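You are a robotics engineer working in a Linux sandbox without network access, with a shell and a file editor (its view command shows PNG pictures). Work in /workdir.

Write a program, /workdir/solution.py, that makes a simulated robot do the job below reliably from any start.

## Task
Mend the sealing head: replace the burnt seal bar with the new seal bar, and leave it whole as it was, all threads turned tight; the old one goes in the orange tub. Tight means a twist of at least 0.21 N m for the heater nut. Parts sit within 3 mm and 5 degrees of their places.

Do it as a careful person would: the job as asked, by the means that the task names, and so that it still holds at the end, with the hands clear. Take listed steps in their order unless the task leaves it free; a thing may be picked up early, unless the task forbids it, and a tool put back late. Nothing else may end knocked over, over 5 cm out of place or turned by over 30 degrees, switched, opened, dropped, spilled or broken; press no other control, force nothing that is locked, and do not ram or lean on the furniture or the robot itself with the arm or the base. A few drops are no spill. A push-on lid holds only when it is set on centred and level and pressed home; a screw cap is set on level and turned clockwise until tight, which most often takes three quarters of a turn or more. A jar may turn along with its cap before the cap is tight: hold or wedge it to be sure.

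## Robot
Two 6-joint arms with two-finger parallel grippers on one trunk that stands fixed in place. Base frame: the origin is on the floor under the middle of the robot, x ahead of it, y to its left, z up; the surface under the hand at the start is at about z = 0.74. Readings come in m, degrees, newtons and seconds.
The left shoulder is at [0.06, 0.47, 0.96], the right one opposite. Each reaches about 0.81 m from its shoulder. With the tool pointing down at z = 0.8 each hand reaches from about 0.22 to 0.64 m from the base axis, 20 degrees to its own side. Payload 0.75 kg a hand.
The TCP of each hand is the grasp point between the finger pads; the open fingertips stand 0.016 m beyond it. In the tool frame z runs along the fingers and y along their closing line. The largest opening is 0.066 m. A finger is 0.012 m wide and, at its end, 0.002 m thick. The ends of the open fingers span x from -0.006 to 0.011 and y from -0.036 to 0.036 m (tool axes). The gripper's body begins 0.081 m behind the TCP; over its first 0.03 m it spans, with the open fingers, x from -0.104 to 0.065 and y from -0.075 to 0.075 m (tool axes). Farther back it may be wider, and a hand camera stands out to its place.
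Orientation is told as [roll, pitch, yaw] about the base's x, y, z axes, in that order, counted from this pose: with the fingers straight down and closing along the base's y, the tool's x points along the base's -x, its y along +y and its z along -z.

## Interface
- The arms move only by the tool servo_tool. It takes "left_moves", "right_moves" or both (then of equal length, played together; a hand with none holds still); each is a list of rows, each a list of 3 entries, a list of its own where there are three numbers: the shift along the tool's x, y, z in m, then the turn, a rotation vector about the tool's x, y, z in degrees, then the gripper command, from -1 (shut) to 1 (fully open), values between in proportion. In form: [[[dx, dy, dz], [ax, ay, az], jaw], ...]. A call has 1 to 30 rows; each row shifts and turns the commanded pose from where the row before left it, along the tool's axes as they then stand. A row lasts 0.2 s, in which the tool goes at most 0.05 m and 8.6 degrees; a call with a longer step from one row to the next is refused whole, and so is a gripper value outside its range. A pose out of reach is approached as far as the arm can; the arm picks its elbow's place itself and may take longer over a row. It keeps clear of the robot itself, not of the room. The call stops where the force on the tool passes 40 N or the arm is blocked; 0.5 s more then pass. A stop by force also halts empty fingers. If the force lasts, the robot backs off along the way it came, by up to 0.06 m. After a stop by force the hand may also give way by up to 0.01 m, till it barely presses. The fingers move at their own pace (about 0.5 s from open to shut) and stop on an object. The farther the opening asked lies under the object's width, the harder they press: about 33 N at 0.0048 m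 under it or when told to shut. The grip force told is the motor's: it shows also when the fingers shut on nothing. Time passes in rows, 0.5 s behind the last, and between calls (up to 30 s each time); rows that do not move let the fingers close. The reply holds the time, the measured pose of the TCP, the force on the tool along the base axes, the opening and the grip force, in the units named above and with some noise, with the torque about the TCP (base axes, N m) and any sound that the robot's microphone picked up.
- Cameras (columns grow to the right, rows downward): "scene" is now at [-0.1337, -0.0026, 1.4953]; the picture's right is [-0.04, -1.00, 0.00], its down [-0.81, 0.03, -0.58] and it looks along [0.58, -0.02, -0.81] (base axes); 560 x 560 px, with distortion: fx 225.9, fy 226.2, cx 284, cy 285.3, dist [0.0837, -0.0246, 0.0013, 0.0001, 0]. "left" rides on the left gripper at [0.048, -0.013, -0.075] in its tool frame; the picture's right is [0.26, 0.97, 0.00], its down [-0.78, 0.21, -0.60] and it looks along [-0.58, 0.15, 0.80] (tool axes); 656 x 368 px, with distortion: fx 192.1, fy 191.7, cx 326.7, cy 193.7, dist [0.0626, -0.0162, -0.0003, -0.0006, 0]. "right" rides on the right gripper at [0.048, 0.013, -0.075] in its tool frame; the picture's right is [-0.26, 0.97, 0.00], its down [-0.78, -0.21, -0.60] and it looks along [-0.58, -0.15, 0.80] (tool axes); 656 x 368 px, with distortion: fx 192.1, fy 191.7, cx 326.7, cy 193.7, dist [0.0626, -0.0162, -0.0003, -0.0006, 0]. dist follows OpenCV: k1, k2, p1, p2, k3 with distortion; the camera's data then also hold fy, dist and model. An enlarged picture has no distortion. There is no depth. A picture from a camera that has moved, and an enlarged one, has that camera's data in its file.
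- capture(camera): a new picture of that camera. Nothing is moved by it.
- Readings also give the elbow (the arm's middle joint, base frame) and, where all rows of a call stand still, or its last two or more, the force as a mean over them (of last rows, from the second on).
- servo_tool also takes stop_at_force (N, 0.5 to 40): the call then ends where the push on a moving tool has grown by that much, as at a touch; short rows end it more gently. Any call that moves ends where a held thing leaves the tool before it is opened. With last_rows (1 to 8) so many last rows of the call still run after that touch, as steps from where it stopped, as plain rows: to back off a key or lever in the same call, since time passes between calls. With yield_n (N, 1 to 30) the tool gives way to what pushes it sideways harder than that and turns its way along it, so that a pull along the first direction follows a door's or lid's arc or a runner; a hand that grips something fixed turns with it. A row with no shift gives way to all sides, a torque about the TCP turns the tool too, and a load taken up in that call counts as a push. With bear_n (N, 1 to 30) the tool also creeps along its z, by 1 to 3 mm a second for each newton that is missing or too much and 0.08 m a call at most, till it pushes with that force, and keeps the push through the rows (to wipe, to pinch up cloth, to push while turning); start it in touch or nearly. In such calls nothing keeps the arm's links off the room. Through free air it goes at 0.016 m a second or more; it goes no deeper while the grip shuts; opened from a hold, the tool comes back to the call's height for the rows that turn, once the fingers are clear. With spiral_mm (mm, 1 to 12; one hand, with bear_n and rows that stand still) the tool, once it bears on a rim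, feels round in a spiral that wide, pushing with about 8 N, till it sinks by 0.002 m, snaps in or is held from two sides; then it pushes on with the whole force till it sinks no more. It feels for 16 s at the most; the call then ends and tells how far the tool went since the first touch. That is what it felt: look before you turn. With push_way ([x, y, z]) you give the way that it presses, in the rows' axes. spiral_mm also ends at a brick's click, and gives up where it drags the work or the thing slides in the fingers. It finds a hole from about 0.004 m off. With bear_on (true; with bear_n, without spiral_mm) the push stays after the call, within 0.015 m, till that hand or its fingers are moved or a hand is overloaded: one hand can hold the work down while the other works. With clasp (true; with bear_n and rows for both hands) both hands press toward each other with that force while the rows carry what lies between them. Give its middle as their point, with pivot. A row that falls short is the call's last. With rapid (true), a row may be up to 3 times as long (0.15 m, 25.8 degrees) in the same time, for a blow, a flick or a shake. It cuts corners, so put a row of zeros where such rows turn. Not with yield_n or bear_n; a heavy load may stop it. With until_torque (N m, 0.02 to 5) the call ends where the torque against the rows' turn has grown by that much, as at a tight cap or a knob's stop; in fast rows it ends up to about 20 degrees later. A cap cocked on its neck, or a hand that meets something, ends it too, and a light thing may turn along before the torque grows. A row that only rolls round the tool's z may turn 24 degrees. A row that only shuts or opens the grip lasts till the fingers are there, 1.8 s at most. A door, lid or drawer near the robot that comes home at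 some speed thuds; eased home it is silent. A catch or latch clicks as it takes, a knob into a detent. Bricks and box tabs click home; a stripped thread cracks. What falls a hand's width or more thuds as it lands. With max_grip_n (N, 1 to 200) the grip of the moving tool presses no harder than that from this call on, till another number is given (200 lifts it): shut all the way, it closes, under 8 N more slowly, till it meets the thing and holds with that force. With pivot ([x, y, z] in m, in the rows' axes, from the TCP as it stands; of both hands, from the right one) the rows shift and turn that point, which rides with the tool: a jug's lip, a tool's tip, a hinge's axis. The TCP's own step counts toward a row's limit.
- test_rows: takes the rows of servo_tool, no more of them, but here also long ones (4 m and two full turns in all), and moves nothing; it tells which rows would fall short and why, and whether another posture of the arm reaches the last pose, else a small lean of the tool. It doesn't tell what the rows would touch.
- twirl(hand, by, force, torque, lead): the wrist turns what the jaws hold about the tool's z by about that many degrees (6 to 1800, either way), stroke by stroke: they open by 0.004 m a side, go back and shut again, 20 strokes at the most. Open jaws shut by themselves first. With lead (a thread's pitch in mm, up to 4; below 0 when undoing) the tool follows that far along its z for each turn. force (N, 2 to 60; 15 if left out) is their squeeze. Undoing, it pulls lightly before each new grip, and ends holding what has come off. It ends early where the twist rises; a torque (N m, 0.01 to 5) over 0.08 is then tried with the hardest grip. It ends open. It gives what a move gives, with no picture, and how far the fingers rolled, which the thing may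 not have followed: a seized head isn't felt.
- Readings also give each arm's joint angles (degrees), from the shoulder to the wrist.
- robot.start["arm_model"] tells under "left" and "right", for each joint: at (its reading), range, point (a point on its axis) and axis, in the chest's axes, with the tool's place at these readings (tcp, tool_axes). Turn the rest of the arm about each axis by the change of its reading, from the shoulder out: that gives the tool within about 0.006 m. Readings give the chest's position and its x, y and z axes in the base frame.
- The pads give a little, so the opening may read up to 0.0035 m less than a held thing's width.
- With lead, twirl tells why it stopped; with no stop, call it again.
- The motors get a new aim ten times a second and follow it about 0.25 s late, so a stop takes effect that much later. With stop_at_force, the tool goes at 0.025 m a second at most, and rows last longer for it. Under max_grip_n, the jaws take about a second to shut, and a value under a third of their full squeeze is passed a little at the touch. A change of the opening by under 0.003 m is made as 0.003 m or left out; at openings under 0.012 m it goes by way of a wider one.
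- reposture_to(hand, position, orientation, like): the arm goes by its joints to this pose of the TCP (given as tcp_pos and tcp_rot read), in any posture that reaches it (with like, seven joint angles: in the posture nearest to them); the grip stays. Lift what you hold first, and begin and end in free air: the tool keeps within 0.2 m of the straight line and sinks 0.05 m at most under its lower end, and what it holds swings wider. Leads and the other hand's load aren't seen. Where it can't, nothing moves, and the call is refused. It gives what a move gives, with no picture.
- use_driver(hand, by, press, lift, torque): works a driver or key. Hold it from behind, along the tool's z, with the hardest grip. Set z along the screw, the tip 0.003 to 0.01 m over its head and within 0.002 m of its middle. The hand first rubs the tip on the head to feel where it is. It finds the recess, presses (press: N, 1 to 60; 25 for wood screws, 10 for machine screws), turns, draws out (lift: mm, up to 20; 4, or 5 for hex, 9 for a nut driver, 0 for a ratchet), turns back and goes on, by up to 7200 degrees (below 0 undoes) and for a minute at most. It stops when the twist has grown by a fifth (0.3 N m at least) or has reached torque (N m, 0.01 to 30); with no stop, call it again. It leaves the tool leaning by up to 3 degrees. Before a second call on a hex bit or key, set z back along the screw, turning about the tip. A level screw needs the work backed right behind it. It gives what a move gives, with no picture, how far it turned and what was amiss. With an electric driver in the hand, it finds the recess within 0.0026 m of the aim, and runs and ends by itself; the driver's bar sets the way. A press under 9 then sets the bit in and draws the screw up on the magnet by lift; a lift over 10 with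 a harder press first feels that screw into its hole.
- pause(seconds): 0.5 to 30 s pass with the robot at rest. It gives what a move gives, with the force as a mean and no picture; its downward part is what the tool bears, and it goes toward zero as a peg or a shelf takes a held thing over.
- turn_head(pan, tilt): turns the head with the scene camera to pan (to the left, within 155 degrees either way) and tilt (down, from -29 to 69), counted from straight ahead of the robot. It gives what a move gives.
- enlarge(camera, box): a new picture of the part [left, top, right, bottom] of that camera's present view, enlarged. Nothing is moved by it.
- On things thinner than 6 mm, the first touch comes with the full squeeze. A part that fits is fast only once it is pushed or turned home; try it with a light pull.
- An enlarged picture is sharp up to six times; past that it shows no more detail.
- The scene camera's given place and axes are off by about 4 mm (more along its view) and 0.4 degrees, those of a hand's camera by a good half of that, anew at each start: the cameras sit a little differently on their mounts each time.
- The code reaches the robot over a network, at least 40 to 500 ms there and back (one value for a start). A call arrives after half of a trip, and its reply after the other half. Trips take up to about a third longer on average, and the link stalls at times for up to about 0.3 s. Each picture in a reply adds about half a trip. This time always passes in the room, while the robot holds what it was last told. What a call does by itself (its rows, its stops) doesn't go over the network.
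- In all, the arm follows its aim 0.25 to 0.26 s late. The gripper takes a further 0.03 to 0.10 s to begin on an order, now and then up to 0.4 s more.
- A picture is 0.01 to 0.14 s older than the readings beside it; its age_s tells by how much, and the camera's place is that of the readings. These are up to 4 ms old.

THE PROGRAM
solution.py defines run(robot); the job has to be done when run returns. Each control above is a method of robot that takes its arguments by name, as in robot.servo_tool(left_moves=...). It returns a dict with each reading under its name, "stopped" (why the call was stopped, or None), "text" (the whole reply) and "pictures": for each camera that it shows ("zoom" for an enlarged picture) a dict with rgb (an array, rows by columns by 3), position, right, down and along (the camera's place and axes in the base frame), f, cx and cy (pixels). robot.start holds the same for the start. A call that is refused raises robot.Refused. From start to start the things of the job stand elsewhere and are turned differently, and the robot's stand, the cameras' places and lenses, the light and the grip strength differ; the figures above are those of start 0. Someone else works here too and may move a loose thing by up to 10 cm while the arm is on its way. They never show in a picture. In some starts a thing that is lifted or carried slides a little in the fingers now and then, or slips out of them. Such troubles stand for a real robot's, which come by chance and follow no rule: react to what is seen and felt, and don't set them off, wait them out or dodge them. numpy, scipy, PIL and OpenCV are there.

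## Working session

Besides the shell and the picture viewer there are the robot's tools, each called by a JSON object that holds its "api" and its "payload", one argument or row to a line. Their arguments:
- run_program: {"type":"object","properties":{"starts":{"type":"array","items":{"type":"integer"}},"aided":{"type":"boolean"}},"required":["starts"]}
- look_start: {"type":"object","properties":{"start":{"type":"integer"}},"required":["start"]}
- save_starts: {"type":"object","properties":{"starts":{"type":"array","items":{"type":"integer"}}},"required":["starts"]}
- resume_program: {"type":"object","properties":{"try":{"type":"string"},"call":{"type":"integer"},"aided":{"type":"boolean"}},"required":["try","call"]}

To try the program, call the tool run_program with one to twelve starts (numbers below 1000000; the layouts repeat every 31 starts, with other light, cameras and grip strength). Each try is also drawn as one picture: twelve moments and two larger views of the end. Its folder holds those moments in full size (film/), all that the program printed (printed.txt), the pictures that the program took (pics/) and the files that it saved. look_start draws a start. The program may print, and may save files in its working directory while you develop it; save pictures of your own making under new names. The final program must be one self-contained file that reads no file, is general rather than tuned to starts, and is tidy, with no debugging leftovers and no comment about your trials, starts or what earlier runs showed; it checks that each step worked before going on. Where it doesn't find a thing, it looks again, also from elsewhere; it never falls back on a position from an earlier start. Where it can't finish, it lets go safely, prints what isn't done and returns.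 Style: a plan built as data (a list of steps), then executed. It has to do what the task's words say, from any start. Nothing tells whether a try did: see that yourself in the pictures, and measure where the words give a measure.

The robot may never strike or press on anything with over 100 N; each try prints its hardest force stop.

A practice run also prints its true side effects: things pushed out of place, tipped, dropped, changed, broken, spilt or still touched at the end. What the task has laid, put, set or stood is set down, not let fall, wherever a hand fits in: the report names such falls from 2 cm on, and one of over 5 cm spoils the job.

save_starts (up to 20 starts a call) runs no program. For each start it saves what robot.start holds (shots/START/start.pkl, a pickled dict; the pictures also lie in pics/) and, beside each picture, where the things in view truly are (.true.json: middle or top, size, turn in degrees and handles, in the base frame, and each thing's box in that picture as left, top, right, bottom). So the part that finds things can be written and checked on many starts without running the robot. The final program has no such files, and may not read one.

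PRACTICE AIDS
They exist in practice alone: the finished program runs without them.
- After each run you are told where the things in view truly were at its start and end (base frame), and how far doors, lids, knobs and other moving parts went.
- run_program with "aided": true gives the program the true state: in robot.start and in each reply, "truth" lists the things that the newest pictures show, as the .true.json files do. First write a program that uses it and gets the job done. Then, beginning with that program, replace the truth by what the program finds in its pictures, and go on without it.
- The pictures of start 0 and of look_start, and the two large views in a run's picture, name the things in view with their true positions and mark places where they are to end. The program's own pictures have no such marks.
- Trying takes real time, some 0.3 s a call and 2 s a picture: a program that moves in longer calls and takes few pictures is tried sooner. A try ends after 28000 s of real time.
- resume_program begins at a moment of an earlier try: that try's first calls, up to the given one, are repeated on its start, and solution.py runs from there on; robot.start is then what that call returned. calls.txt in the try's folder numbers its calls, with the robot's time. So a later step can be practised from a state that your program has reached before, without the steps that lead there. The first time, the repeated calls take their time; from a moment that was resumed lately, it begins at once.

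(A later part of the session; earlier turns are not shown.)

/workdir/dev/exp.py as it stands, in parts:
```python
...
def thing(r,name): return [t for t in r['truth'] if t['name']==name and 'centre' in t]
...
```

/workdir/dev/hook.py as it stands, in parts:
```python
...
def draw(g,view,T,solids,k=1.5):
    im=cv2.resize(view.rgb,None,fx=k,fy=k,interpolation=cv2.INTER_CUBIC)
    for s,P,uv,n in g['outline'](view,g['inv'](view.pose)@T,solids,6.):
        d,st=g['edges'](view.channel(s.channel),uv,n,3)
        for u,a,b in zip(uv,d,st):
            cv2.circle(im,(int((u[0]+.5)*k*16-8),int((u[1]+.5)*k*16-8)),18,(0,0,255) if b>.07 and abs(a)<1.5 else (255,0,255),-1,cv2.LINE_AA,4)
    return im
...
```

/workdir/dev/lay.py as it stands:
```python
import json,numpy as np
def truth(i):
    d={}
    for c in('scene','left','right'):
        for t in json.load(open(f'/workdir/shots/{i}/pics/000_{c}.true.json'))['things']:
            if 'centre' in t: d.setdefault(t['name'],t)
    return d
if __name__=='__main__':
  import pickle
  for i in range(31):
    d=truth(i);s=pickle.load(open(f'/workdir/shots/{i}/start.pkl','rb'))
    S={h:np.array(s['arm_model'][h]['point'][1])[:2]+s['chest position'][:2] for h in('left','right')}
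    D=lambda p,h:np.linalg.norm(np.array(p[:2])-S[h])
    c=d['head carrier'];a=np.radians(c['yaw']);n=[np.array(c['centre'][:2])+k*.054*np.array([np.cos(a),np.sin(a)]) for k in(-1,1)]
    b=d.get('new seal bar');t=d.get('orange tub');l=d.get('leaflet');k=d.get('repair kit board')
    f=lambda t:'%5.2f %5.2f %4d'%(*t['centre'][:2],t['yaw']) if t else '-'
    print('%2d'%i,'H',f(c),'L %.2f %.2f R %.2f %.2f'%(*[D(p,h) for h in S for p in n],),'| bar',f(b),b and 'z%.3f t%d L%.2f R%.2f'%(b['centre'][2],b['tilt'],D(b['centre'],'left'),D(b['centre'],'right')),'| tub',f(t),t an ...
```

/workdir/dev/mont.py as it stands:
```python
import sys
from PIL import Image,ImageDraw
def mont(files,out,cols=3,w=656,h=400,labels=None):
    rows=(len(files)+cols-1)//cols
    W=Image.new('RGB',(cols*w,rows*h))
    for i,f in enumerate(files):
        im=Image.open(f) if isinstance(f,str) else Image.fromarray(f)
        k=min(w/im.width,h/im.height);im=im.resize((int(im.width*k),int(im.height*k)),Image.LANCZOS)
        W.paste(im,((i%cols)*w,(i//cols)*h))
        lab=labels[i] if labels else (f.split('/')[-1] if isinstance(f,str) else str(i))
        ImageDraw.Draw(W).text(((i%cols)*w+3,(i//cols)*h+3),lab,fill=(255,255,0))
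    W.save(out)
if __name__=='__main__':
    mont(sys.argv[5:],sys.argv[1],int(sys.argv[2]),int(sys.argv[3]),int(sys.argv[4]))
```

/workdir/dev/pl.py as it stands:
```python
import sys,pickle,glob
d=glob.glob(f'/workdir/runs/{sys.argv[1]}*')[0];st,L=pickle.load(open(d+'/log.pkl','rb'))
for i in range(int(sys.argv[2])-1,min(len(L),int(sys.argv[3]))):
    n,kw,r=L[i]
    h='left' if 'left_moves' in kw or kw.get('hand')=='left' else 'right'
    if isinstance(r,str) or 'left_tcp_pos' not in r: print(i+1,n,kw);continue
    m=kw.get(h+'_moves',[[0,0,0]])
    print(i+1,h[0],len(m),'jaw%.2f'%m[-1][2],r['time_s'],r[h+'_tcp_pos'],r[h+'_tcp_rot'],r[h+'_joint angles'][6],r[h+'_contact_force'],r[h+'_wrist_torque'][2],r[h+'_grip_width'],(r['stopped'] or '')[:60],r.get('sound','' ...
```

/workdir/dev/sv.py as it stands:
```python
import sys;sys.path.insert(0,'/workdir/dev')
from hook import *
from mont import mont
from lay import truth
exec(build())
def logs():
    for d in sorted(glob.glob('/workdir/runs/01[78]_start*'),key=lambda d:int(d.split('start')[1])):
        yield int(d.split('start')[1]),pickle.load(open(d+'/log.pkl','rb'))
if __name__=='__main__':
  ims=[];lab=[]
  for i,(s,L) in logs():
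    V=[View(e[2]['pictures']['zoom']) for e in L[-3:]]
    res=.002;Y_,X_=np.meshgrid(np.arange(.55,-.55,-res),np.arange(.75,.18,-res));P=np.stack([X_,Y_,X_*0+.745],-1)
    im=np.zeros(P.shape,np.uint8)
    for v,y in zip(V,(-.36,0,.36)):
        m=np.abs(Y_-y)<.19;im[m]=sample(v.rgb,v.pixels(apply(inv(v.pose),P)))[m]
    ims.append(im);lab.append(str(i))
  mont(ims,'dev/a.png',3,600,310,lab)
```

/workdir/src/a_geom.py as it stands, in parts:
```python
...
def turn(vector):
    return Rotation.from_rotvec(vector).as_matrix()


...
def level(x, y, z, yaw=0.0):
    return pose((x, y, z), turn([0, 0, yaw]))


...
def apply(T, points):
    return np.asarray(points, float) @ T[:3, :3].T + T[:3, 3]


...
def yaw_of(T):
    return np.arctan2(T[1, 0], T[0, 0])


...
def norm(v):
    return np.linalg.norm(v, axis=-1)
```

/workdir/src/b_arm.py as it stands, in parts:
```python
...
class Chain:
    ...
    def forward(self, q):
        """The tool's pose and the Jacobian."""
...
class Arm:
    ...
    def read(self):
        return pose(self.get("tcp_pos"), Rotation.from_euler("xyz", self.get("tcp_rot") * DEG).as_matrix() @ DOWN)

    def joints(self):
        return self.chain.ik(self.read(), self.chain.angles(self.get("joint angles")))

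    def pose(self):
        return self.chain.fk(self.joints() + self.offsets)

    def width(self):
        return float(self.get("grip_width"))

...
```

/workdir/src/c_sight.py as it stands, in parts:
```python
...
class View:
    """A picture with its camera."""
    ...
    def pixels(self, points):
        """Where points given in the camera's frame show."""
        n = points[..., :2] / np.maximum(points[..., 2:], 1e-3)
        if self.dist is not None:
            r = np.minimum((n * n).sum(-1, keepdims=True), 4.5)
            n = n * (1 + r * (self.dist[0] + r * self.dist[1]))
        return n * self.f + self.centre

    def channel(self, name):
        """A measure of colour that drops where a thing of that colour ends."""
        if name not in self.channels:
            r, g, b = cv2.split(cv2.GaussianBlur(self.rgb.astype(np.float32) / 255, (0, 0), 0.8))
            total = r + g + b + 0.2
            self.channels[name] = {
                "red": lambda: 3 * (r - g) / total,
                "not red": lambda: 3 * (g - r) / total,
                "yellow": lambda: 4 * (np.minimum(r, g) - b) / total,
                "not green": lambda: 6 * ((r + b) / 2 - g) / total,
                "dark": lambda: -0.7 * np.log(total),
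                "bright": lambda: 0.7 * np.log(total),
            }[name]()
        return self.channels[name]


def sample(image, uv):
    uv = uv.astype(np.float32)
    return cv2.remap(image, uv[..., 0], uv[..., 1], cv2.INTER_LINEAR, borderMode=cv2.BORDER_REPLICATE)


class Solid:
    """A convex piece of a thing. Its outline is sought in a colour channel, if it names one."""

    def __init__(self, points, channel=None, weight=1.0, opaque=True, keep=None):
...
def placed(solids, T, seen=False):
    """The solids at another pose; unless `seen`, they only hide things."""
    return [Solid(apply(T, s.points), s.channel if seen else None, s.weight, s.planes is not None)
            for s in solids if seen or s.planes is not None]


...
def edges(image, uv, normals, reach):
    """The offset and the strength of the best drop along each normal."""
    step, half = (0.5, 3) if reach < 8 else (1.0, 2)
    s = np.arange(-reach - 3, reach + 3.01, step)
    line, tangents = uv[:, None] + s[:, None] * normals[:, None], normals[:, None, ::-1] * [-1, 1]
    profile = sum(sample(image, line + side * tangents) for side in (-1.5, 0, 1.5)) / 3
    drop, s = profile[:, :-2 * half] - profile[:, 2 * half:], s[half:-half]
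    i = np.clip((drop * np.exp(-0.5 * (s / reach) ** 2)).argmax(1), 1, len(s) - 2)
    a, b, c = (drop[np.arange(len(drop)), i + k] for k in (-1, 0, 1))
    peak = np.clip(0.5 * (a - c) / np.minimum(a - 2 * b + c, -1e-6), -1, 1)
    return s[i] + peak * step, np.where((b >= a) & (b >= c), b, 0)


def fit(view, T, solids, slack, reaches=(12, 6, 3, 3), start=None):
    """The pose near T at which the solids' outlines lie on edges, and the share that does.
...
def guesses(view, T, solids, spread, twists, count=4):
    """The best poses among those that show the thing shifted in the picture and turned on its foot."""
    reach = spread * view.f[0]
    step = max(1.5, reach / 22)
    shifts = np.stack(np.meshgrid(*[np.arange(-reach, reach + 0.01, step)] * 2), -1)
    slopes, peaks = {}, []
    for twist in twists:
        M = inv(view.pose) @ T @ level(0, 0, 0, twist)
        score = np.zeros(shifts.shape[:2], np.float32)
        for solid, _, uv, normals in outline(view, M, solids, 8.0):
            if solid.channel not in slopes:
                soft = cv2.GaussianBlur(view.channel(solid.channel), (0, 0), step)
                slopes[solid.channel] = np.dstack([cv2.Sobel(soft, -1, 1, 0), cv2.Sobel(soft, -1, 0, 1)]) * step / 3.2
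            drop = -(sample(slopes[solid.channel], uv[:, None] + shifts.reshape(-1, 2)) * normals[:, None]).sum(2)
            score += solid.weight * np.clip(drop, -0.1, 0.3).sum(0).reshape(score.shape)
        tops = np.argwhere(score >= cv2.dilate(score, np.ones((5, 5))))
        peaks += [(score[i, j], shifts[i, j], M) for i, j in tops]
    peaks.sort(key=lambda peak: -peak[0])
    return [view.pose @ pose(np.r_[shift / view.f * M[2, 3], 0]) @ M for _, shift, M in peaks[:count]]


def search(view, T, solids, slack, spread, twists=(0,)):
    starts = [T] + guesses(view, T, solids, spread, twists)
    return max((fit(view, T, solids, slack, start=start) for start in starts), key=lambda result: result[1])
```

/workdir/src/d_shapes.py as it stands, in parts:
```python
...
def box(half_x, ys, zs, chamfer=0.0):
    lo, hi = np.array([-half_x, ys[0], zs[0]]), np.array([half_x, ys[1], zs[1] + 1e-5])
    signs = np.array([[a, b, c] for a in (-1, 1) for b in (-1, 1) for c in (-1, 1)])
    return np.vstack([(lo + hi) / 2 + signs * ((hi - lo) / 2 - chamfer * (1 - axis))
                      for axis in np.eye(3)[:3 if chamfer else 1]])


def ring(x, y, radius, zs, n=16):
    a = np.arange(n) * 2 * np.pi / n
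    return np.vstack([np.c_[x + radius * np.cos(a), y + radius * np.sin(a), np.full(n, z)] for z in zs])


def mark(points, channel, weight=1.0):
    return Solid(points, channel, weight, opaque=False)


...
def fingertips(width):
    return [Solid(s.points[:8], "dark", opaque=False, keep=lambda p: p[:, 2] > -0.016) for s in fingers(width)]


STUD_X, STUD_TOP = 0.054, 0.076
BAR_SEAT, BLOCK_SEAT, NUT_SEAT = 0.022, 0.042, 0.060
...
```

```bash
cd /workdir; cat > dev/lg2.py <<'E'
from sv import *
class R: pass
for i,(st,L) in list(logs())[:10]:
  r=R();r.start=st;job=Job(r)
  out={}
  for h,a in job.arms.items():
    job.reading=st;q0=a.joints();A=a.read();B=pose(A[:3,3],DOWN);r0=st[h+'_tcp_rot']
    for n,kw,rep in L:
        if h+'_moves' in kw:
            for s,b,j in kw[h+'_moves']: S=pose(s,turn(np.array(b)*DEG));A=A@S;B=B@S
            job.reading=rep
    q=a.joints()
    print(i,h[0],r0,'dq',((q-q0)/DEG).round(0),'A',(a.chain.ik(A,q)-q)/DEG,'B',(a.chain.ik(B,q)-q)/DEG)
E
cd dev; python3 lg2.py
```

```text
1 l [0.6, 0.3, -0.1] dq [-48. -28.  58.   1. -31. -48.] A [-0.18  0.96  0.18 -0.82 -0.3   0.06] B [-0.29  1.04  0.74 -0.24 -1.35 -0.19]
1 r [-0.6, 0.6, 0.1] dq [ 41. -43.  72.  -1. -31.  42.] A [ 0.44 -0.52  0.38  1.06 -0.06  0.05] B [ 0.59 -0.57  1.25  0.55 -1.59  0.31]
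2 l [0.4, 0.6, 0.0] dq [-28. -22.  49.   0. -28. -29.] A [-0.21 -0.95  0.84 -0.37 -0.44  0.1 ] B [-0.29 -0.96  1.26 -0.07 -1.51 -0.09]
2 r [-0.8, 0.5, 0.1] dq [ 45. -56.  90.  -1. -36.  45.] A [-0.38 -0.41  0.09  1.29  0.14 -0.85] B [-0.08 -0.35  1.25  0.53 -1.73 -0.36]
3 l [0.4, 0.6, -0.1] dq [-17. -22.  46.   0. -25. -17.] A [-0.4  -0.55  0.47 -0.03 -0.24 -0.36] B [-0.45 -0.64  0.95  0.27 -1.31 -0.42]
3 r [-0.7, 0.5, 0.1] dq [ 44. -51.  83.  -1. -33.  44.] A [-0.14 -1.13  0.9   1.15 -0.37 -0.65] B [ 0.1  -1.11  1.91  0.51 -2.03 -0.27]
4 l [0.4, 0.4, -0.1] dq [-30. -29.  50.   1. -21. -30.] A [-0.19 -0.9   0.46 -0.69 -0.38  0.2 ] B [-0.29 -0.99  0.98 -0.35 -1.28  0.06]
4 r [-0.6, 0.5, 0.0] dq [ 41. -40.  63.  -1. -25.  42.] A [ 0.3  -0.27 -0.05  0.69  0.02 -0.09] B [ 0.57 -0.24  0.7   0.15 -1.38  0.39]
5 l [0.7, 0.4, -0.1] dq [-42. -43.  59.   1. -17. -43.] A [ 0.16 -0.79  0.45 -0.95 -0.12  0.55] B [-0.24 -0.87  1.44 -0.27 -1.56 -0.02]
5 r [-0.4, 0.4, 0.1] dq [ 19. -19.  48.  -0. -30.  20.] A [ 0.25 -0.94  0.81  0.5  -0.5  -0.21] B [ 0.28 -0.95  1.12  0.16 -1.27 -0.16]
6 l [0.8, 0.4, 0.0] dq [-44. -54.  87.   1. -34. -45.] A [ 0.23 -0.69  0.13 -1.2  -0.07  0.82] B [-0.14 -0.47  1.11 -0.42 -1.82  0.14]
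6 r [-0.3, 0.5, 0.2] dq [ 17. -29.  43.  -0. -15.  17.] A [ 0.64 -1.08  0.36  0.18  0.22  0.34] B [ 0.63 -1.31  0.95 -0.03 -0.69  0.22]
7 l [0.5, 0.3, -0.1] dq [-49. -35.  63.   1. -28. -49.] A [ 0.09 -0.84  0.12 -1.03 -0.32  0.36] B [-0.06 -0.86  0.73 -0.56 -1.3   0.13]
7 r [-0.4, 0.6, 0.0] dq [ 30. -30.  46.  -0. -16.  30.] A [ 0.47 -0.87  0.55  0.6  -0.27  0.06] B [ 0.63 -1.02  1.17  0.3  -1.42  0.34]
8 l [0.5, 0.4, -0.1] dq [-40. -31.  53.   1. -22. -40.] A [ 0.06 -0.8   0.08 -0.96 -0.03  0.5 ] B [-0.11 -0.88  0.71 -0.52 -1.07  0.27]
8 r [-0.4, 0.4, 0.0] dq [ 29. -28.  43.  -1. -16.  30.] A [ 0.23 -0.74  0.36  0.52 -0.17 -0.09] B [ 0.42 -0.81  0.84  0.18 -1.05  0.23]
9 l [0.8, 0.3, -0.1] dq [-51. -48.  84.   1. -38. -51.] A [-0.14 -0.5   0.11 -1.03 -0.13  0.22] B [-0.37 -0.33  1.07 -0.23 -1.72 -0.22]
9 r [-0.4, 0.4, 0.0] dq [ 27. -16.  42.  -1. -26.  27.] A [ 0.23 -0.89  0.62  0.35 -0.51  0.07] B [ 0.32 -0.89  0.92  0.01 -1.28  0.3 ]
10 l [0.3, 0.4, -0.1] dq [-27. -17.  41.   1. -24. -27.] A [-0.03 -0.97  0.34 -0.55 -0.15  0.23] B [-0.07 -1.06  0.67 -0.32 -0.85  0.2 ]
10 r [-0.6, 0.4, 0.1] dq [ 42. -41.  56.  -1. -16.  42.] A [-0.23 -0.59 -0.14  1.01  0.3  -0.4 ] B [ 0.1  -0.71  0.74  0.45 -0.96  0.05]
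```

```bash
cd /workdir; cat > dev/lg2.py <<'E'
from sv import *
class R: pass
def first(a):
    q=a.joints();T,J=a.chain.forward(q);q[1]+=J[3:,1]@gap(pose(R=DOWN),T)[3:]
    return pose(a.chain.fk(q)[:3,3],DOWN)
rows=[]
for i,(st,L) in list(logs()):
  r=R();r.start=st;job=Job(r)
  for h,a in job.arms.items():
    job.reading=st;q0=a.joints();B=first(a)
    for n,kw,rep in L:
        if h+'_moves' in kw:
            for s,b,j in kw[h+'_moves']: S=pose(s,turn(np.array(b)*DEG));B=B@S
            job.reading=rep
    q=a.joints();rows.append((a.chain.ik(B,q)-q)/DEG*np.sign(q-q0))
print(np.mean(rows,0),np.std(rows,0))
d=glob.glob(f'/workdir/runs/016*')[0];st,L=pickle.load(open(d+'/log.pkl','rb'))
r=R();r.start=st;job=Job(r)
for a in job.arms.values(): a.command=first(a)
prev={h:a.joints() for h,a in job.arms.items()}
for i,(n,kw,rep) in enumerate(L):
    if isinstance(rep,str) or 'left_tcp_pos' not in rep: continue
    job.reading=rep
    for h,a in job.arms.items():
        if h+'_moves' in kw:
            for s,b,j in kw[h+'_moves']: a.command=a.command@pose(s,turn(np.array(b)*DEG))
            if rep['stopped']: a.command=a.read();print('stop')
            q=a.joints();dq=(q-prev[h])/DEG;prev[h]=q
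            if i>55 and np.abs(dq[:5]).max()>2.5:
                print(i+1,h[0],'r%.2f'%norm(a.read()[:2,3]-a.chain.shoulder[:2]),'w%.4f'%a.width(),'dq',dq[:5].round(0),'lag',a.lag()[:5]/DEG,'Fz',a.get('contact_force')[2])
E
cd dev; python3 lg2.py
```

```text
[ 0.36  1.26  0.38 -0.28  0.14  0.12] [0.23 0.44 0.23 0.25 0.23 0.29]
59 l r0.49 w0.0284 dq [-0. -2. -1. -0.  4.] lag [-0.04 -2.53  0.3  -0.04 -0.58] Fz -4.6
61 l r0.50 w0.0284 dq [-15.   2.  -3.   1.  -1.] lag [-0.16 -0.05  0.62  0.05 -0.92] Fz -0.4
62 l r0.50 w0.0284 dq [ -0.   9.   2.   0. -11.] lag [-0.02  0.02  1.29 -0.12 -1.34] Fz 2.4
64 l r0.50 w0.0452 dq [ 0. -4.  0.  0.  3.] lag [ 0.17 -2.48  1.02 -0.28 -0.66] Fz -4.3
66 l r0.50 w0.0452 dq [ 0. -8. -7. -0. 15.] lag [ 0.13 -2.79  0.9  -0.22 -0.65] Fz -2.9
67 l r0.25 w0.0452 dq [-28. -51.  58.   0.  -8.] lag [-0.11 -1.39  1.45 -0.35 -0.45] Fz -0.7
68 r r0.51 w0.0380 dq [-45.  53. -61.   1.   8.] lag [-0.21  0.24 -1.22  0.11  0.77] Fz -1.2
70 r r0.52 w0.0380 dq [-1.  5. -1.  2. -4.] lag [-0.11 -0.02 -0.64 -0.11 -0.16] Fz 0.3
72 r r0.53 w0.0380 dq [ 0.  2.  1. -0. -4.] lag [-0.04 -0.09  0.45  0.08 -0.22] Fz 2.2
105 r r0.52 w0.0281 dq [-0. -2. -2. -0.  4.] lag [-0.01 -2.61  0.04 -0.21 -0.5 ] Fz -5.6
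107 r r0.40 w0.0281 dq [ 11. -23.  41.  -2. -20.] lag [ 0.33 -1.84  0.54  0.03 -0.42] Fz -2.0
108 r r0.40 w0.0281 dq [  0.  11.   3.   0. -14.] lag [ 0.43  0.74  0.22 -0.14 -0.47] Fz 8.6
110 r r0.40 w0.0452 dq [-0. -4. -0. -0.  4.] lag [ 0.44 -1.51 -0.76 -0.07  0.34] Fz -4.1
112 r r0.39 w0.0452 dq [ -0. -12.  -5.  -0.  17.] lag [ 0.51 -1.23 -0.76 -0.    0.08] Fz -4.3
113 r r0.25 w0.0452 dq [ 35. -30.  24.  -1.   6.] lag [ 0.22  0.12 -0.33  0.41 -0.29] Fz 1.2
114 r r0.57 w0.0502 dq [-48.  69. -88.   1.  19.] lag [-0.3  -0.4   0.48  0.13 -0.38] Fz -2.2
116 r r0.58 w0.0502 dq [-0.  3.  2.  0. -6.] lag [-0.18 -0.64  2.15  0.06 -1.45] Fz 2.1
118 r r0.58 w0.0502 dq [-0.  2.  4.  0. -6.] lag [-0.11 -0.2   1.38 -0.15 -1.09] Fz 1.9
121 r r0.57 w0.0294 dq [ 0. -1. -4. -0.  7.] lag [-0.2  -3.77  0.96  0.02 -0.88] Fz -6.4
123 r r0.31 w0.0294 dq [ 28. -48.  82.  -1. -34.] lag [ 0.54 -0.89 -0.06  0.24 -0.59] Fz -4.1
124 r r0.32 w0.0294 dq [  0.  14.   2.  -0. -17.] lag [ 0.49  1.15 -0.92  0.36 -0.9 ] Fz 0.5
126 r r0.31 w0.0505 dq [ 0. -6. -1.  0.  8.] lag [ 0.36 -0.93 -0.74  0.7  -0.12] Fz -5.0
128 r r0.32 w0.0505 dq [  0. -12.  -5.   0.  16.] lag [ 0.43 -0.98 -0.82  0.5  -0.11] Fz -3.9
129 r r0.57 w0.0660 dq [-29.  49. -81.   1.  31.] lag [-0.21 -0.01 -0.04  0.02 -0.54] Fz -1.2
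133 r r0.57 w0.0660 dq [ 0.  1.  1. -0. -3.] lag [-0.03 -0.14  0.77  0.09 -0.78] Fz 1.7
137 r r0.57 w0.0360 dq [ 0.  1.  1. -1. -3.] lag [ 0.1   0.11  0.89 -0.05 -1.  ] Fz 2.3
138 r r0.57 w0.0360 dq [ 0.  2.  2. -0. -4.] lag [ 0.03  0.3   0.46 -0.06 -0.61] Fz 1.8
140 r r0.57 w0.0234 dq [ 0. -3. -4. -0.  9.] lag [ 0.   -3.5   0.35  0.   -0.59] Fz -6.9
142 r r0.50 w0.0234 dq [ 25. -18.  33.  -0. -15.] lag [ 0.02 -2.47  0.08  0.17 -0.38] Fz -3.8
143 r r0.50 w0.0234 dq [ -0.   8.   3.  -0. -11.] lag [-0.1   0.87 -0.15  0.42 -0.6 ] Fz 12.5
145 r r0.50 w0.0406 dq [ 0. -6. -1.  0.  7.] lag [ 0.14 -1.77 -0.98  0.39  0.19] Fz -4.9
147 r r0.50 w0.0406 dq [ 0. -5. -3.  0.  8.] lag [ 0.13 -1.53 -1.82  0.39  0.9 ] Fz -4.0
148 r r0.57 w0.0660 dq [-25.  20. -34.   1.  15.] lag [-0.13  0.04 -0.3   0.01 -0.25] Fz -1.3
161 r r0.57 w0.0660 dq [-0.  0.  2.  0. -3.] lag [-0.17 -0.05  0.45 -0.09 -0.36] Fz 2.4
```

```bash
cd /workdir; grep -v '^  fit' runs/015_start0/printed.txt | head -24 | cut -c1-230
```

```text
up 22 p [350.29   6.28 850.46] err [ 0.7  -0.53 -3.27  0.25  0.13  0.17] q6 -32.8 F [0.0, -1.2, -4.8] Tz 0.0 w 0.0495 0.1
   true [('head carri', [0.348, 0.022, 0.778], -92.0, 0)]
[-0.99 -0.41  0.32  4.23 -0.9   0.08]
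down 28 p [349.03  69.02 823.91] err [ 0.87  0.97 -0.09  0.05 -0.18  0.25] q6 -36.0 F [0.7, -1.5, 3.1] Tz -0.04 w 0.0376 0.1
settled 29 p [348.46  68.8  822.24] err [ 0.29  0.76 -1.76  0.04 -0.01 -0.14] q6 -36.5 F [-0.8, 1.1, 2.5] Tz -0.02 w 0.0376 0.2
lifted 64 p [346.82  70.39 833.24] err [-1.94 -0.27 -6.    0.07  0.41 -0.05] q6 159.6 F [0.8, 0.1, -4.9] Tz 0.01 w 0.0261 33.4
   true [('heater nut', [0.347, 0.076, 0.834], 118.0, 1), ('heater nut', [0.346, -0.032, 0.809], -92.0, 0), ('head carri', [0.348, 0.022, 0.778], -92.0, 0)]
near 67 p [451.91 149.99 756.99] err [ 1.91 -0.01  0.75  0.02  0.1   0.05] q6 39.1 F [-4.1, 2.8, 13.3] Tz -0.13 w 0.0261 33.1
step 68 p [452.03 149.99 757.01] err [ 2.03 -0.01  0.77 -0.08  0.09  0.05] q6 39.0 F [-3.1, 3.3, 16.0] Tz -0.04 w 0.0261 32.9
step 69 p [452.14 149.89 756.91] err [ 2.14 -0.11  0.67 -0.09  0.08 -0.15] q6 38.8 F [-6.9, 6.2, 18.0] Tz -0.16 w 0.0261 32.8
step 70 p [452.13 149.91 756.9 ] err [ 2.13 -0.09  0.66 -0.08 -0.02 -0.14] q6 38.8 F [-6.6, 5.7, 20.9] Tz -0.14 w 0.0261 32.9
step 71 p [452.46 149.71 756.92] err [ 2.46 -0.29  0.68 -0.19 -0.03 -0.24] q6 38.8 F [-8.1, 5.8, 26.0] Tz -0.2 w 0.0261 33.4
step 72 p [452.86 149.43 757.02] err [ 2.86 -0.57  0.78 -0.19 -0.12 -0.24] q6 38.7 F [-9.4, 7.8, 24.7] Tz -0.17 w 0.0261 32.6
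step 73 p [453.28 149.15 757.03] err [ 3.28 -0.85  0.79 -0.29 -0.22 -0.23] q6 38.7 F [-8.2, 7.6, 28.0] Tz -0.21 w 0.0261 32.5
  stop 74 stopped in row 1 (left hand): the force on the tool passed its limit at 45 N (the readings are from after the stop); the commanded pose is now the measured one
open 74 p [454.46 154.48 757.2 ] err [ 4.46  4.48  0.96 -0.01  0.11 -0.74] q6 37.7 F [3.7, -5.7, -1.9] Tz 0.03 w 0.0426 0.1
   true [('heater nut', [0.455, 0.158, 0.749], 14.0, 0), ('heater nut', [0.346, -0.032, 0.809], -92.0, 0)]
[ 0.91 -0.47  0.23 -1.39  1.34  3.51]
down 83 p [344.66 -37.76 824.81] err [-0.13 -0.55  0.81  0.04  0.23  0.05] q6 -27.6 F [0.8, -0.1, 2.3] Tz -0.02 w 0.038 0.0
settled 83 p [344.66 -37.76 824.81] err [-0.13 -0.55  0.81  0.04  0.23  0.05] q6 -27.6 F [0.8, -0.1, 2.3] Tz -0.02 w 0.038 0.0
  stop 113 stopped in row 6 (right hand): the held thing left the tool; the commanded pose is now the measured one
lifted 118 p [321.26 -43.12 846.69] err [  -3.57  -13.37    3.89   -8.72   -5.67 -155.22] q6 -3.1 F [-0.4, 0.4, -4.8] Tz 0.06 w 0.0 24.4
   true [('heater nut', [0.455, 0.158, 0.749], 14.0, 0), ('heater nut', [0.35, -0.044, 0.816], 90.0, 0), ('head carri', [0.394, -0.012, 0.778], -143.0, 0)]
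Traceback (most recent call last):
```

```bash
cd /workdir; python3 dev/pl.py 015 9 22 | cut -c1-150; python3 - <<'E'
import pickle,glob
st,L=pickle.load(open('/workdir/runs/015_start0/log.pkl','rb'))
for i in range(10,24):
    r=L[i][2]
    t=[(t['centre'],t['yaw'],t['tilt']) for t in r.get('truth',[]) if t['name']=='head carrier']
    if t: print(i+1,t)
E
```

```text
9 l 23 jaw0.52 25.1 [0.4443, 0.0839, 0.8017] [-1.0, 3.4, -137.0] -89.3 [1.6, -2.6, 1.6] 0.09 0.0502  
10 l 1 jaw0.52 26.2 [0.444, 0.0839, 0.801] [-1.1, 3.4, -137.5] -89.9 [-0.7, 1.6, 3.0] 0.02 0.0502  
11 l 1 jaw0.52 27.4 [0.4453, 0.0856, 0.8009] [-1.2, 3.4, -137.6] -90.1 [-6.1, 6.0, 1.0] 0.01 0.0502  
12 l 1 jaw-1.00 29.2 [0.4457, 0.0856, 0.8009] [-1.2, 3.3, -137.6] -90.3 [-5.3, 5.5, -0.5] 0.0 0.0294  
13 l 16 jaw-1.00 33.4 [0.3855, 0.0249, 0.8009] [3.3, 5.0, -92.1] -34.6 [0.8, 23.4, 7.3] -0.47 0.0323  
14 enlarge {'camera': 'left', 'box': [231, 0, 507, 306]}
15 l 1 jaw-1.00 35.4 [0.3851, 0.025, 0.801] [3.2, 5.1, -92.1] -34.6 [7.1, 14.0, -7.6] -0.49 0.032  
16 l 1 jaw-1.00 36.5 [0.3776, 0.0247, 0.8015] [2.2, 5.9, -91.9] -34.1 [4.1, 11.9, -14.5] -0.4 0.0314  
17 l 1 jaw-1.00 37.6 [0.3654, 0.0209, 0.8039] [0.9, 6.6, -92.3] -33.7 [-4.8, 16.2, -25.2] -0.21 0.0297  
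18 l 1 jaw-1.00 38.8 [0.3528, 0.0152, 0.8069] [-0.4, 6.8, -92.6] -33.2 [-9.0, 16.0, -28.9] -0.04 0.0297  
19 enlarge {'camera': 'left', 'box': [256, 0, 597, 266]}
20 l 3 jaw-1.00 41.0 [0.3511, 0.0147, 0.8052] [-0.6, 7.1, -92.8] -33.2 [-2.0, 1.8, 12.8] -0.06 0.0297  
21 l 1 jaw0.52 42.4 [0.3526, 0.0135, 0.8021] [-0.3, 6.6, -92.6] -33.1 [1.0, -2.0, 1.8] -0.01 0.0495  
22 l 7 jaw0.52 44.8 [0.3536, 0.013, 0.8489] [-0.3, 6.9, -91.9] -32.8 [0.0, -1.2, -4.8] 0.0 0.0495  
11 [([0.444, 0.085, 0.778], -135.0, 0)]
12 [([0.444, 0.085, 0.778], -135.0, 0)]
13 [([0.384, 0.031, 0.778], -102.0, 0)]
14 [([0.384, 0.031, 0.778], -102.0, 0)]
15 [([0.384, 0.031, 0.778], -102.0, 0)]
16 [([0.376, 0.031, 0.778], -98.0, 0)]
17 [([0.363, 0.028, 0.778], -93.0, 0)]
18 [([0.35, 0.022, 0.781], -92.0, 2)]
19 [([0.35, 0.022, 0.781], -92.0, 2)]
20 [([0.348, 0.022, 0.778], -92.0, 0)]
21 [([0.348, 0.022, 0.778], -92.0, 0)]
22 [([0.348, 0.022, 0.778], -92.0, 0)]
23 [([0.348, 0.022, 0.778], -92.0, 0)]
24 [([0.348, 0.022, 0.778], -92.0, 0)]
```

```bash
cd /workdir; cat > dev/fm.py <<'E'
from sv import *
class R: pass
ims=[];lab=[]
for i,(st,L) in logs():
  if i not in (9,17,29,25,1,8): continue
  r=R();r.start=st;job=Job(r)
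  for n,kw,rep in L:
    if 'left_tcp_pos' in rep: job.reading=rep
    if n=='enlarge' and kw['camera']!='scene':
        a=job.arms[kw['camera']];v=View(rep['pictures']['zoom']);tips=fingertips(a.width())
        T,sc=fit(v,a.read(),tips,[0.004]*3+[1e-4]*3,(30,20,12,6,3,3))
        ims.append(draw(globals(),v,T,tips,1.5));lab.append('%d %s %.2f %s'%(i,a.side,sc,(inv(T)@a.read())[:3,3]*1000))
mont(ims,'/workdir/dev/a.png',3,640,300,lab)
E
cd dev; python3 fm.py
```

```text
(no output)
```

View /workdir/dev/a.png

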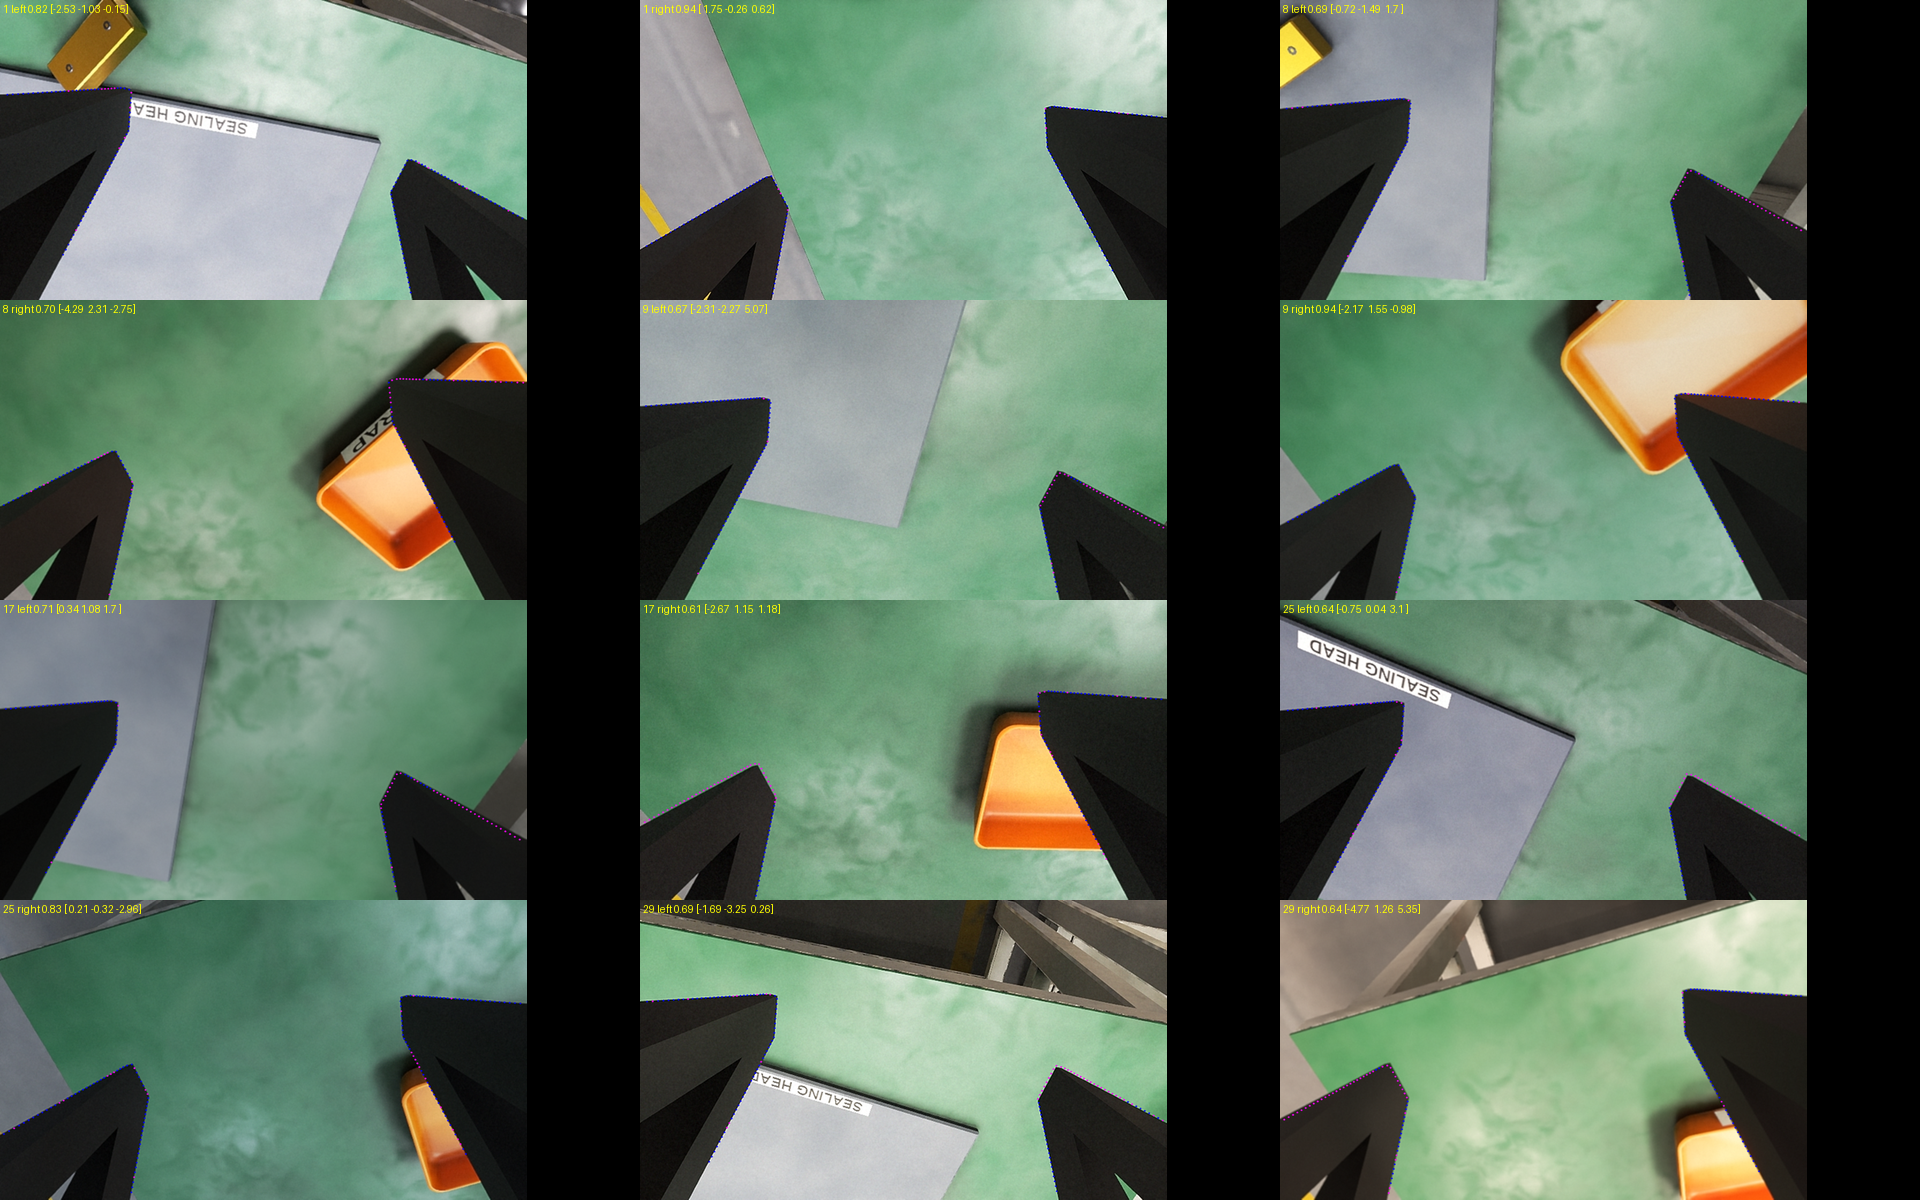

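```bash
cd /workdir; python3 - <<'E'
import re
p='src/c_sight.py';s=open(p).read()
s=s.replace('''        """A measure of colour that drops where a thing of that colour ends."""''','''        """A measure of colour that drops where a thing of that colour ends; "any" has three that change."""''')
s=s.replace('''            self.channels[name] = {
                "red": lambda: 3 * (r - g) / total,
                "not red": lambda: 3 * (g - r) / total,
                "yellow": lambda: 4 * (np.minimum(r, g) - b) / total,
                "not green": lambda: 6 * ((r + b) / 2 - g) / total,
                "dark": lambda: -0.7 * np.log(total),
                "bright": lambda: 0.7 * np.log(total),
            }[name]()''','''            self.channels[name] = np.dstack({
                "red": lambda: [3 * (r - g) / total],
                "not red": lambda: [3 * (g - r) / total],
                "yellow": lambda: [4 * (np.minimum(r, g) - b) / total],
                "not green": lambda: [6 * ((r + b) / 2 - g) / total],
                "dark": lambda: [-0.7 * np.log(total)],
                "any": lambda: [0.7 * np.log(total), 2 * (r - g) / total, 2 * (b - g) / total],
            }[name]())''')
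s=s.replace('''    uv = uv.astype(np.float32)
    return cv2.remap(image, uv[..., 0], uv[..., 1], cv2.INTER_LINEAR, borderMode=cv2.BORDER_REPLICATE)
''','''    uv = uv.astype(np.float32)
    return np.atleast_3d(cv2.remap(image, uv[..., 0], uv[..., 1], cv2.INTER_LINEAR, borderMode=cv2.BORDER_REPLICATE))


def size_of(change):
    return change[..., 0] if change.shape[-1] == 1 else norm(change)
''')
s=s.replace("drop, s = profile[:, :-2 * half] - profile[:, 2 * half:], s[half:-half]","drop, s = size_of(profile[:, :-2 * half] - profile[:, 2 * half:]), s[half:-half]")
s=s.replace('''                slopes[solid.channel] = np.dstack([cv2.Sobel(soft, -1, 1, 0), cv2.Sobel(soft, -1, 0, 1)]) * step / 3.2
            drop = -(sample(slopes[solid.channel], uv[:, None] + shifts.reshape(-1, 2)) * normals[:, None]).sum(2)
            score += solid.weight * np.clip(drop, -0.1, 0.3).sum(0).reshape(score.shape)
''','''                slopes[solid.channel] = [cv2.Sobel(soft, -1, 1 - k, k, scale=-step / 3.2) for k in (0, 1)]
            places = uv[:, None] + shifts.reshape(-1, 2)
            drop = sum(sample(slopes[solid.channel][k], places) * normals[:, k, None, None] for k in (0, 1))
            score += solid.weight * (np.clip(size_of(drop), -0.1, 0.3) - 0.1).sum(0).reshape(score.shape)
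''')
s=s.replace('''def search(view, T, solids, slack, spread, twists=(0,)):
    starts = [T] + guesses(view, T, solids, spread, twists)
    return max((fit(view, T, solids, slack, start=start) for start in starts), key=lambda result: result[1])
''','''def search(view, T, solids, slack, spread, twists=(0,)):
    """The best fit within `spread`, as an angle seen from the camera, of the pose T."""
    results = [fit(view, T, solids, slack, start=start) for start in [T] + guesses(view, T, solids, spread, twists)]
    return max(results, key=lambda result: result[1])
''')
open(p,'w').write(s)

p='src/d_shapes.py';s=open(p).read()
s=s[:s.index('STUD_X, STUD_TOP')]+'''def screws(xs, y, z, radius, channel):
    return [mark(ring(x, y, radius, [z], 12), channel) for x in xs]


def bar(channel):
    return [Solid(box(0.03, (-0.012, 0.012), (0, 0.0198), 0.0006), channel),
            mark(box(0.0297, (-0.0117, 0.0117), (0.02, 0.02)), "any"),
            *screws((-0.018, 0.018), 0, 0.0203, 0.0022, "any")]


STUD_X, STUD_TOP = 0.0541, 0.076
CARRIER = [
    mark(box(0.086, (-0.0485, 0.0485), (0.0197, 0.0197)), "not green", 0.15),
    mark(box(0.04, (-0.0411, -0.0315), (0.0221, 0.0221)), "yellow"),
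    Solid(box(0.021, (0.034, 0.046), (0.022, 0.031))),
    *screws((-0.014, 0, 0.014), 0.0398, 0.0311, 0.0023, "yellow"),
    *[Solid(ring(x, 0, 0.0038, [0.022, 0.0755], 8)) for x in (-STUD_X, STUD_X)],
    *screws((-STUD_X, STUD_X), 0, STUD_TOP, 0.003, "any"),
]
POCKET = [Solid(box(half_x, ys, (0.022, 0.0288), 0.001) + [side * x, 0, 0], "red", 0.6)
          for side in (-1, 1) for x, half_x, ys in [(0.02315, 0.00785, (0.0131, 0.0172)),
                                                    (0.02315, 0.00785, (-0.0172, -0.0131)),
                                                    (0.03375, 0.00275, (-0.0172, 0.0172))]]
BLOCK = [
    Solid(box(0.07, (-0.0147, 0.0147), (-0.0007, 0.0184)), "red"),
    Solid(box(0.0305, (-0.0114, 0.0114), (0.018, 0.0265), 0.002), "not red", 0.5),
    *screws((-0.02, 0.02), 0, 0.0269, 0.0026, "yellow"),
    *screws((-STUD_X, STUD_X), 0, 0.0184, 0.0048, "not red"),
]
NUT = [Solid(ring(0, 0, 0.0143, [0, 0.0175])), mark(ring(0, 0, 0.0141, [0.018], 32), "any"),
       mark(ring(0, 0, 0.0043, [0.018]), "any", 1.5)]
TUB = [mark(box(0.075, (-0.055, 0.055), (0.035, 0.035)), "red")]


'''
open(p,'w').write(s)
E
cat > src/e_survey.py <<'E'
# ---------------------------------------------------------------- the table from above

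def disc(cells):
    return cv2.getStructuringElement(cv2.MORPH_ELLIPSE, (cells, cells))


class Survey:
    """A map of the table, made of three enlarged pictures of the scene camera."""
    CELL, FAR, LEFT = 0.002, 0.74, 0.56
    STRIPS = np.array([-0.36, 0.0, 0.36])

    def __init__(self, views):
        self.views = views
        y, x = np.meshgrid(np.arange(self.LEFT, -self.LEFT, -self.CELL), np.arange(self.FAR, 0.16, -self.CELL))
        self.points = np.dstack([x, y, np.full_like(x, TABLE)])
        colour = np.choose(np.abs(y[..., None] - self.STRIPS).argmin(-1)[..., None], [
            sample(view.channel("any"), view.pixels(apply(inv(view.pose), self.points))) for view in views])
        colour = cv2.GaussianBlur(colour, (0, 0), 1.0)
        tint = -colour[..., 1:].mean(-1)
        usual = np.median(tint[tint > 0.06])
        green = (tint > 0.3 * usual) & (colour[..., 1] < -0.1 * usual)
        self.green = cv2.morphologyEx(green.astype(np.uint8), cv2.MORPH_OPEN, disc(5))
        self.top = cv2.fillConvexPoly(np.zeros_like(self.green), cv2.convexHull(cv2.findNonZero(self.green)), 1)
        slope = norm(np.dstack(np.gradient(colour * [0.5, 1, 1], axis=(0, 1))))
        even = cv2.morphologyEx(((slope < 0.012) & (self.green < self.top)).astype(np.uint8), cv2.MORPH_OPEN, disc(5))
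        _, labels, stats, _ = cv2.connectedComponentsWithStats(even)
        board = even & (stats[labels, cv2.CC_STAT_AREA] > 0.03 / self.CELL ** 2)
        self.ground = self.green | board
        self.room = self.distances(self.ground)

    def distances(self, mask):
        return cv2.distanceTransform(np.pad(mask, 1), cv2.DIST_L2, 5)[1:-1, 1:-1] * self.CELL

    def cells(self, points):
        return ([self.LEFT, self.FAR] - np.asarray(points)[..., 1::-1]) / self.CELL

    def read(self, layer, points):
        return sample(layer, self.cells(points))[..., 0]

    def view_of(self, T):
        return self.views[np.abs(T[1, 3] - self.STRIPS).argmin()]

    def along_rays(self, points, z):
        """The points at height z that the scene camera sees in the same place."""
        eye = self.views[0].pose[:3, 3]
        return eye + (points - eye) * (z - eye[2]) / (points[..., 2:] - eye[2])

    def islands(self, smallest, largest):
        """The middles of the things on the table whose half width lies within these bounds."""
        depth = cv2.GaussianBlur(self.distances(self.top & (1 - self.ground)), (0, 0), 2.0)
        peaks = (depth >= cv2.dilate(depth, disc(21))) & (depth > smallest) & (depth < largest)
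        return self.points[peaks]

    def find(self, solids, widths, twists, others=(), accept=None):
        """The best-fitting pose on the islands of these half widths and at the other places given."""
        height = max(solid.points[:, 2].max() for solid in solids)
        best = None, 0.0
        for x, y, _ in [*self.along_rays(self.islands(*widths), TABLE + height / 2), *others]:
            T = level(x, y, TABLE)
            view = self.view_of(T)
            for start in guesses(view, T, solids, 0.02 + 0.5 * widths[1], twists):
                found = fit(view, start, solids, [0.01, 0.01, 0.001, 0.01, 0.01, 0.3], (6, 3, 3))
                if found[1] > best[1] and (accept is None or accept(found[0])):
                    best = found
        return best

    def clearance(self, T, solids):
        """How far each cell is from all that stands on the green, but for this thing."""
        seen = self.along_rays(apply(T, np.vstack([solid.points for solid in solids])), TABLE)
        own = cv2.fillConvexPoly(np.zeros_like(self.top), cv2.convexHull(self.cells(seen).astype(np.int32)), 1)
        return self.distances(self.green | (1 - self.top) | cv2.dilate(own, disc(15)))


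E
git mv -k src/e_job.py src/f_job.py 2>/dev/null || mv src/e_job.py src/f_job.py
cat > dev/sv2.py <<'E'
from sv import *
ims=[];lab=[]
for i,(s,L) in logs():
    t0=time.time();S=Survey([View(e[2]['pictures']['zoom']) for e in L[-3:]]);T=truth(i)
    head=CARRIER+placed(BLOCK,level(0,0,.042),True)+[s for k in(-1,1) for s in placed(NUT,level(k*STUD_X,0,.06))]
    out=[]
    for n,sol,w,tw,per in(('head carrier',head,(.03,.09),np.arange(0,360,10),360),('orange tub',TUB,(.03,.09),np.arange(0,180,10),180),('new seal bar',bar('yellow'),(.008,.028),np.arange(0,180,10),180),('nut',NUT,(.008,.028),[0],1),('old',bar('dark'),(.008,.028),np.arange(0,180,10),180),('block',BLOCK,(.01,.035),np.arange(0,180,10),180)):
        P,sc=S.find(sol,w,np.array(tw)*DEG)
        if n in T and P is not None: out.append('%.2f %s %4.0f'%(sc,((P[:2,3]-T[n]['centre'][:2])*1000).round(0),(yaw_of(P)/DEG-T[n]['yaw']+per/2)%per-per/2))
        else: out.append('%.2f'%sc)
    print(i,' | '.join(out),len(S.islands(.03,.09)),len(S.islands(.008,.028)),'%.1fs'%(time.time()-t0))
    im=np.dstack([S.top*80,S.green*120+S.ground*100,S.ground*100]).astype(np.uint8)
    for p in S.islands(.008,.09): cv2.circle(im,tuple(S.cells(p).astype(int).tolist()),3,(255,255,0),-1)
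    ims.append(im);lab.append(str(i))
mont(ims,'/workdir/dev/a.png',4,420,220,lab)
E
cd dev; python3 sv2.py
```

```text
1 0.64 [-5. -3.]    0 | 0.55 [-4. -3.]    1 | 0.38 [3. 1.]   -5 | 0.38 | 0.38 | 0.11 4 4 4.4s
2 0.54 [ -5. -11.]   -0 | 0.58 [-5. -9.]   -0 | 0.24 [152. 152.]  -44 | 0.28 | 0.29 | 0.13 3 2 2.7s
3 0.64 [-7.  4.]    0 | 0.44 [-4. -1.]   -1 | 0.31 [-158.   92.]   18 | 0.35 | 0.29 | 0.14 3 5 3.8s
4 0.70 [7. 1.]    0 | 0.50 [ 8. -5.]   -0 | 0.63 [14.  8.]    1 | 0.38 | 0.27 | 0.15 4 4 4.6s
5 0.62 [-11.   1.]   -1 | 0.55 [274. 245.]   12 | 0.70 [-7. -1.]    1 | 0.33 | 0.41 | 0.15 51 6 31.7s
6 0.55 [-1. -2.]   -0 | 0.59 [-3.  7.]    0 | 0.70 [ 5. -3.]   -7 | 0.47 | 0.36 | 0.19 3 26 9.8s
7 0.67 [ 8. -3.]   -0 | 0.52 [-46. 312.]   14 | 0.21 [-105.  102.]   32 | 0.37 | 0.34 | 0.19 2 5 3.3s
8 0.59 [-6.  6.]    0 | 0.65 [-2.  5.]   -0 | 0.76 [2. 9.]   -0 | 0.41 | 0.42 | 0.14 10 5 7.8s
9 0.60 [-9.  1.]   -0 | 0.53 [278. 208.]  -22 | 0.67 [-7. -2.]   -1 | 0.48 | 0.67 | 0.14 59 3 38.6s
10 0.65 [ 9. -3.]    0 | 0.49 [193. 185.]    6 | 0.69 [13. -1.]    0 | 0.56 | 0.31 | 0.17 3 3 3.2s
11 0.59 [-3.  3.]    0 | 0.46 [ 4. -1.]    1 | 0.37 [-1.  1.]    0 | 0.30 | 0.28 | 0.11 4 3 4.2s
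12 0.62 [5. 8.]    0 | 0.53 [7. 6.]    1 | 0.44 [6. 9.]    0 | 0.39 | 0.32 | 0.14 3 2 3.1s
17 0.70 [8. 0.]    0 | 0.45 [ 9. -4.]    1 | 0.71 [9. 1.]    1 | 0.38 | 0.30 | 0.15 3 4 3.4s
25 0.62 [-3.  4.]    0 | 0.44 [0. 8.]    1 | 0.34 [-5. -1.]   -1 | 0.53 | 0.34 | 0.16 4 5 5.0s
27 0.54 [-11.  -4.]    1 | 0.60 [-5. -5.]   -0 | 0.58 [-1. -2.]    0 | 0.34 | 0.61 | 0.28 2 5 3.2s
28 0.50 [-15.   9.]    0 | 0.57 [-2.  6.]    1 | 0.60 [-1.  5.]    1 | 0.41 | 0.62 | 0.15 64 5 37.3s
29 0.48 [-12.   1.]    0 | 0.57 [-7.  7.]    0 | 0.51 [-7. -1.]   -2 | 0.45 | 0.27 | 0.16 4 4 3.9s
30 0.56 [-1. -6.]    1 | 0.36 [ 4. -9.]    1 | 0.69 [ 5. -5.]    0 | 0.39 | 0.62 | 0.08 2 5 3.1s
```

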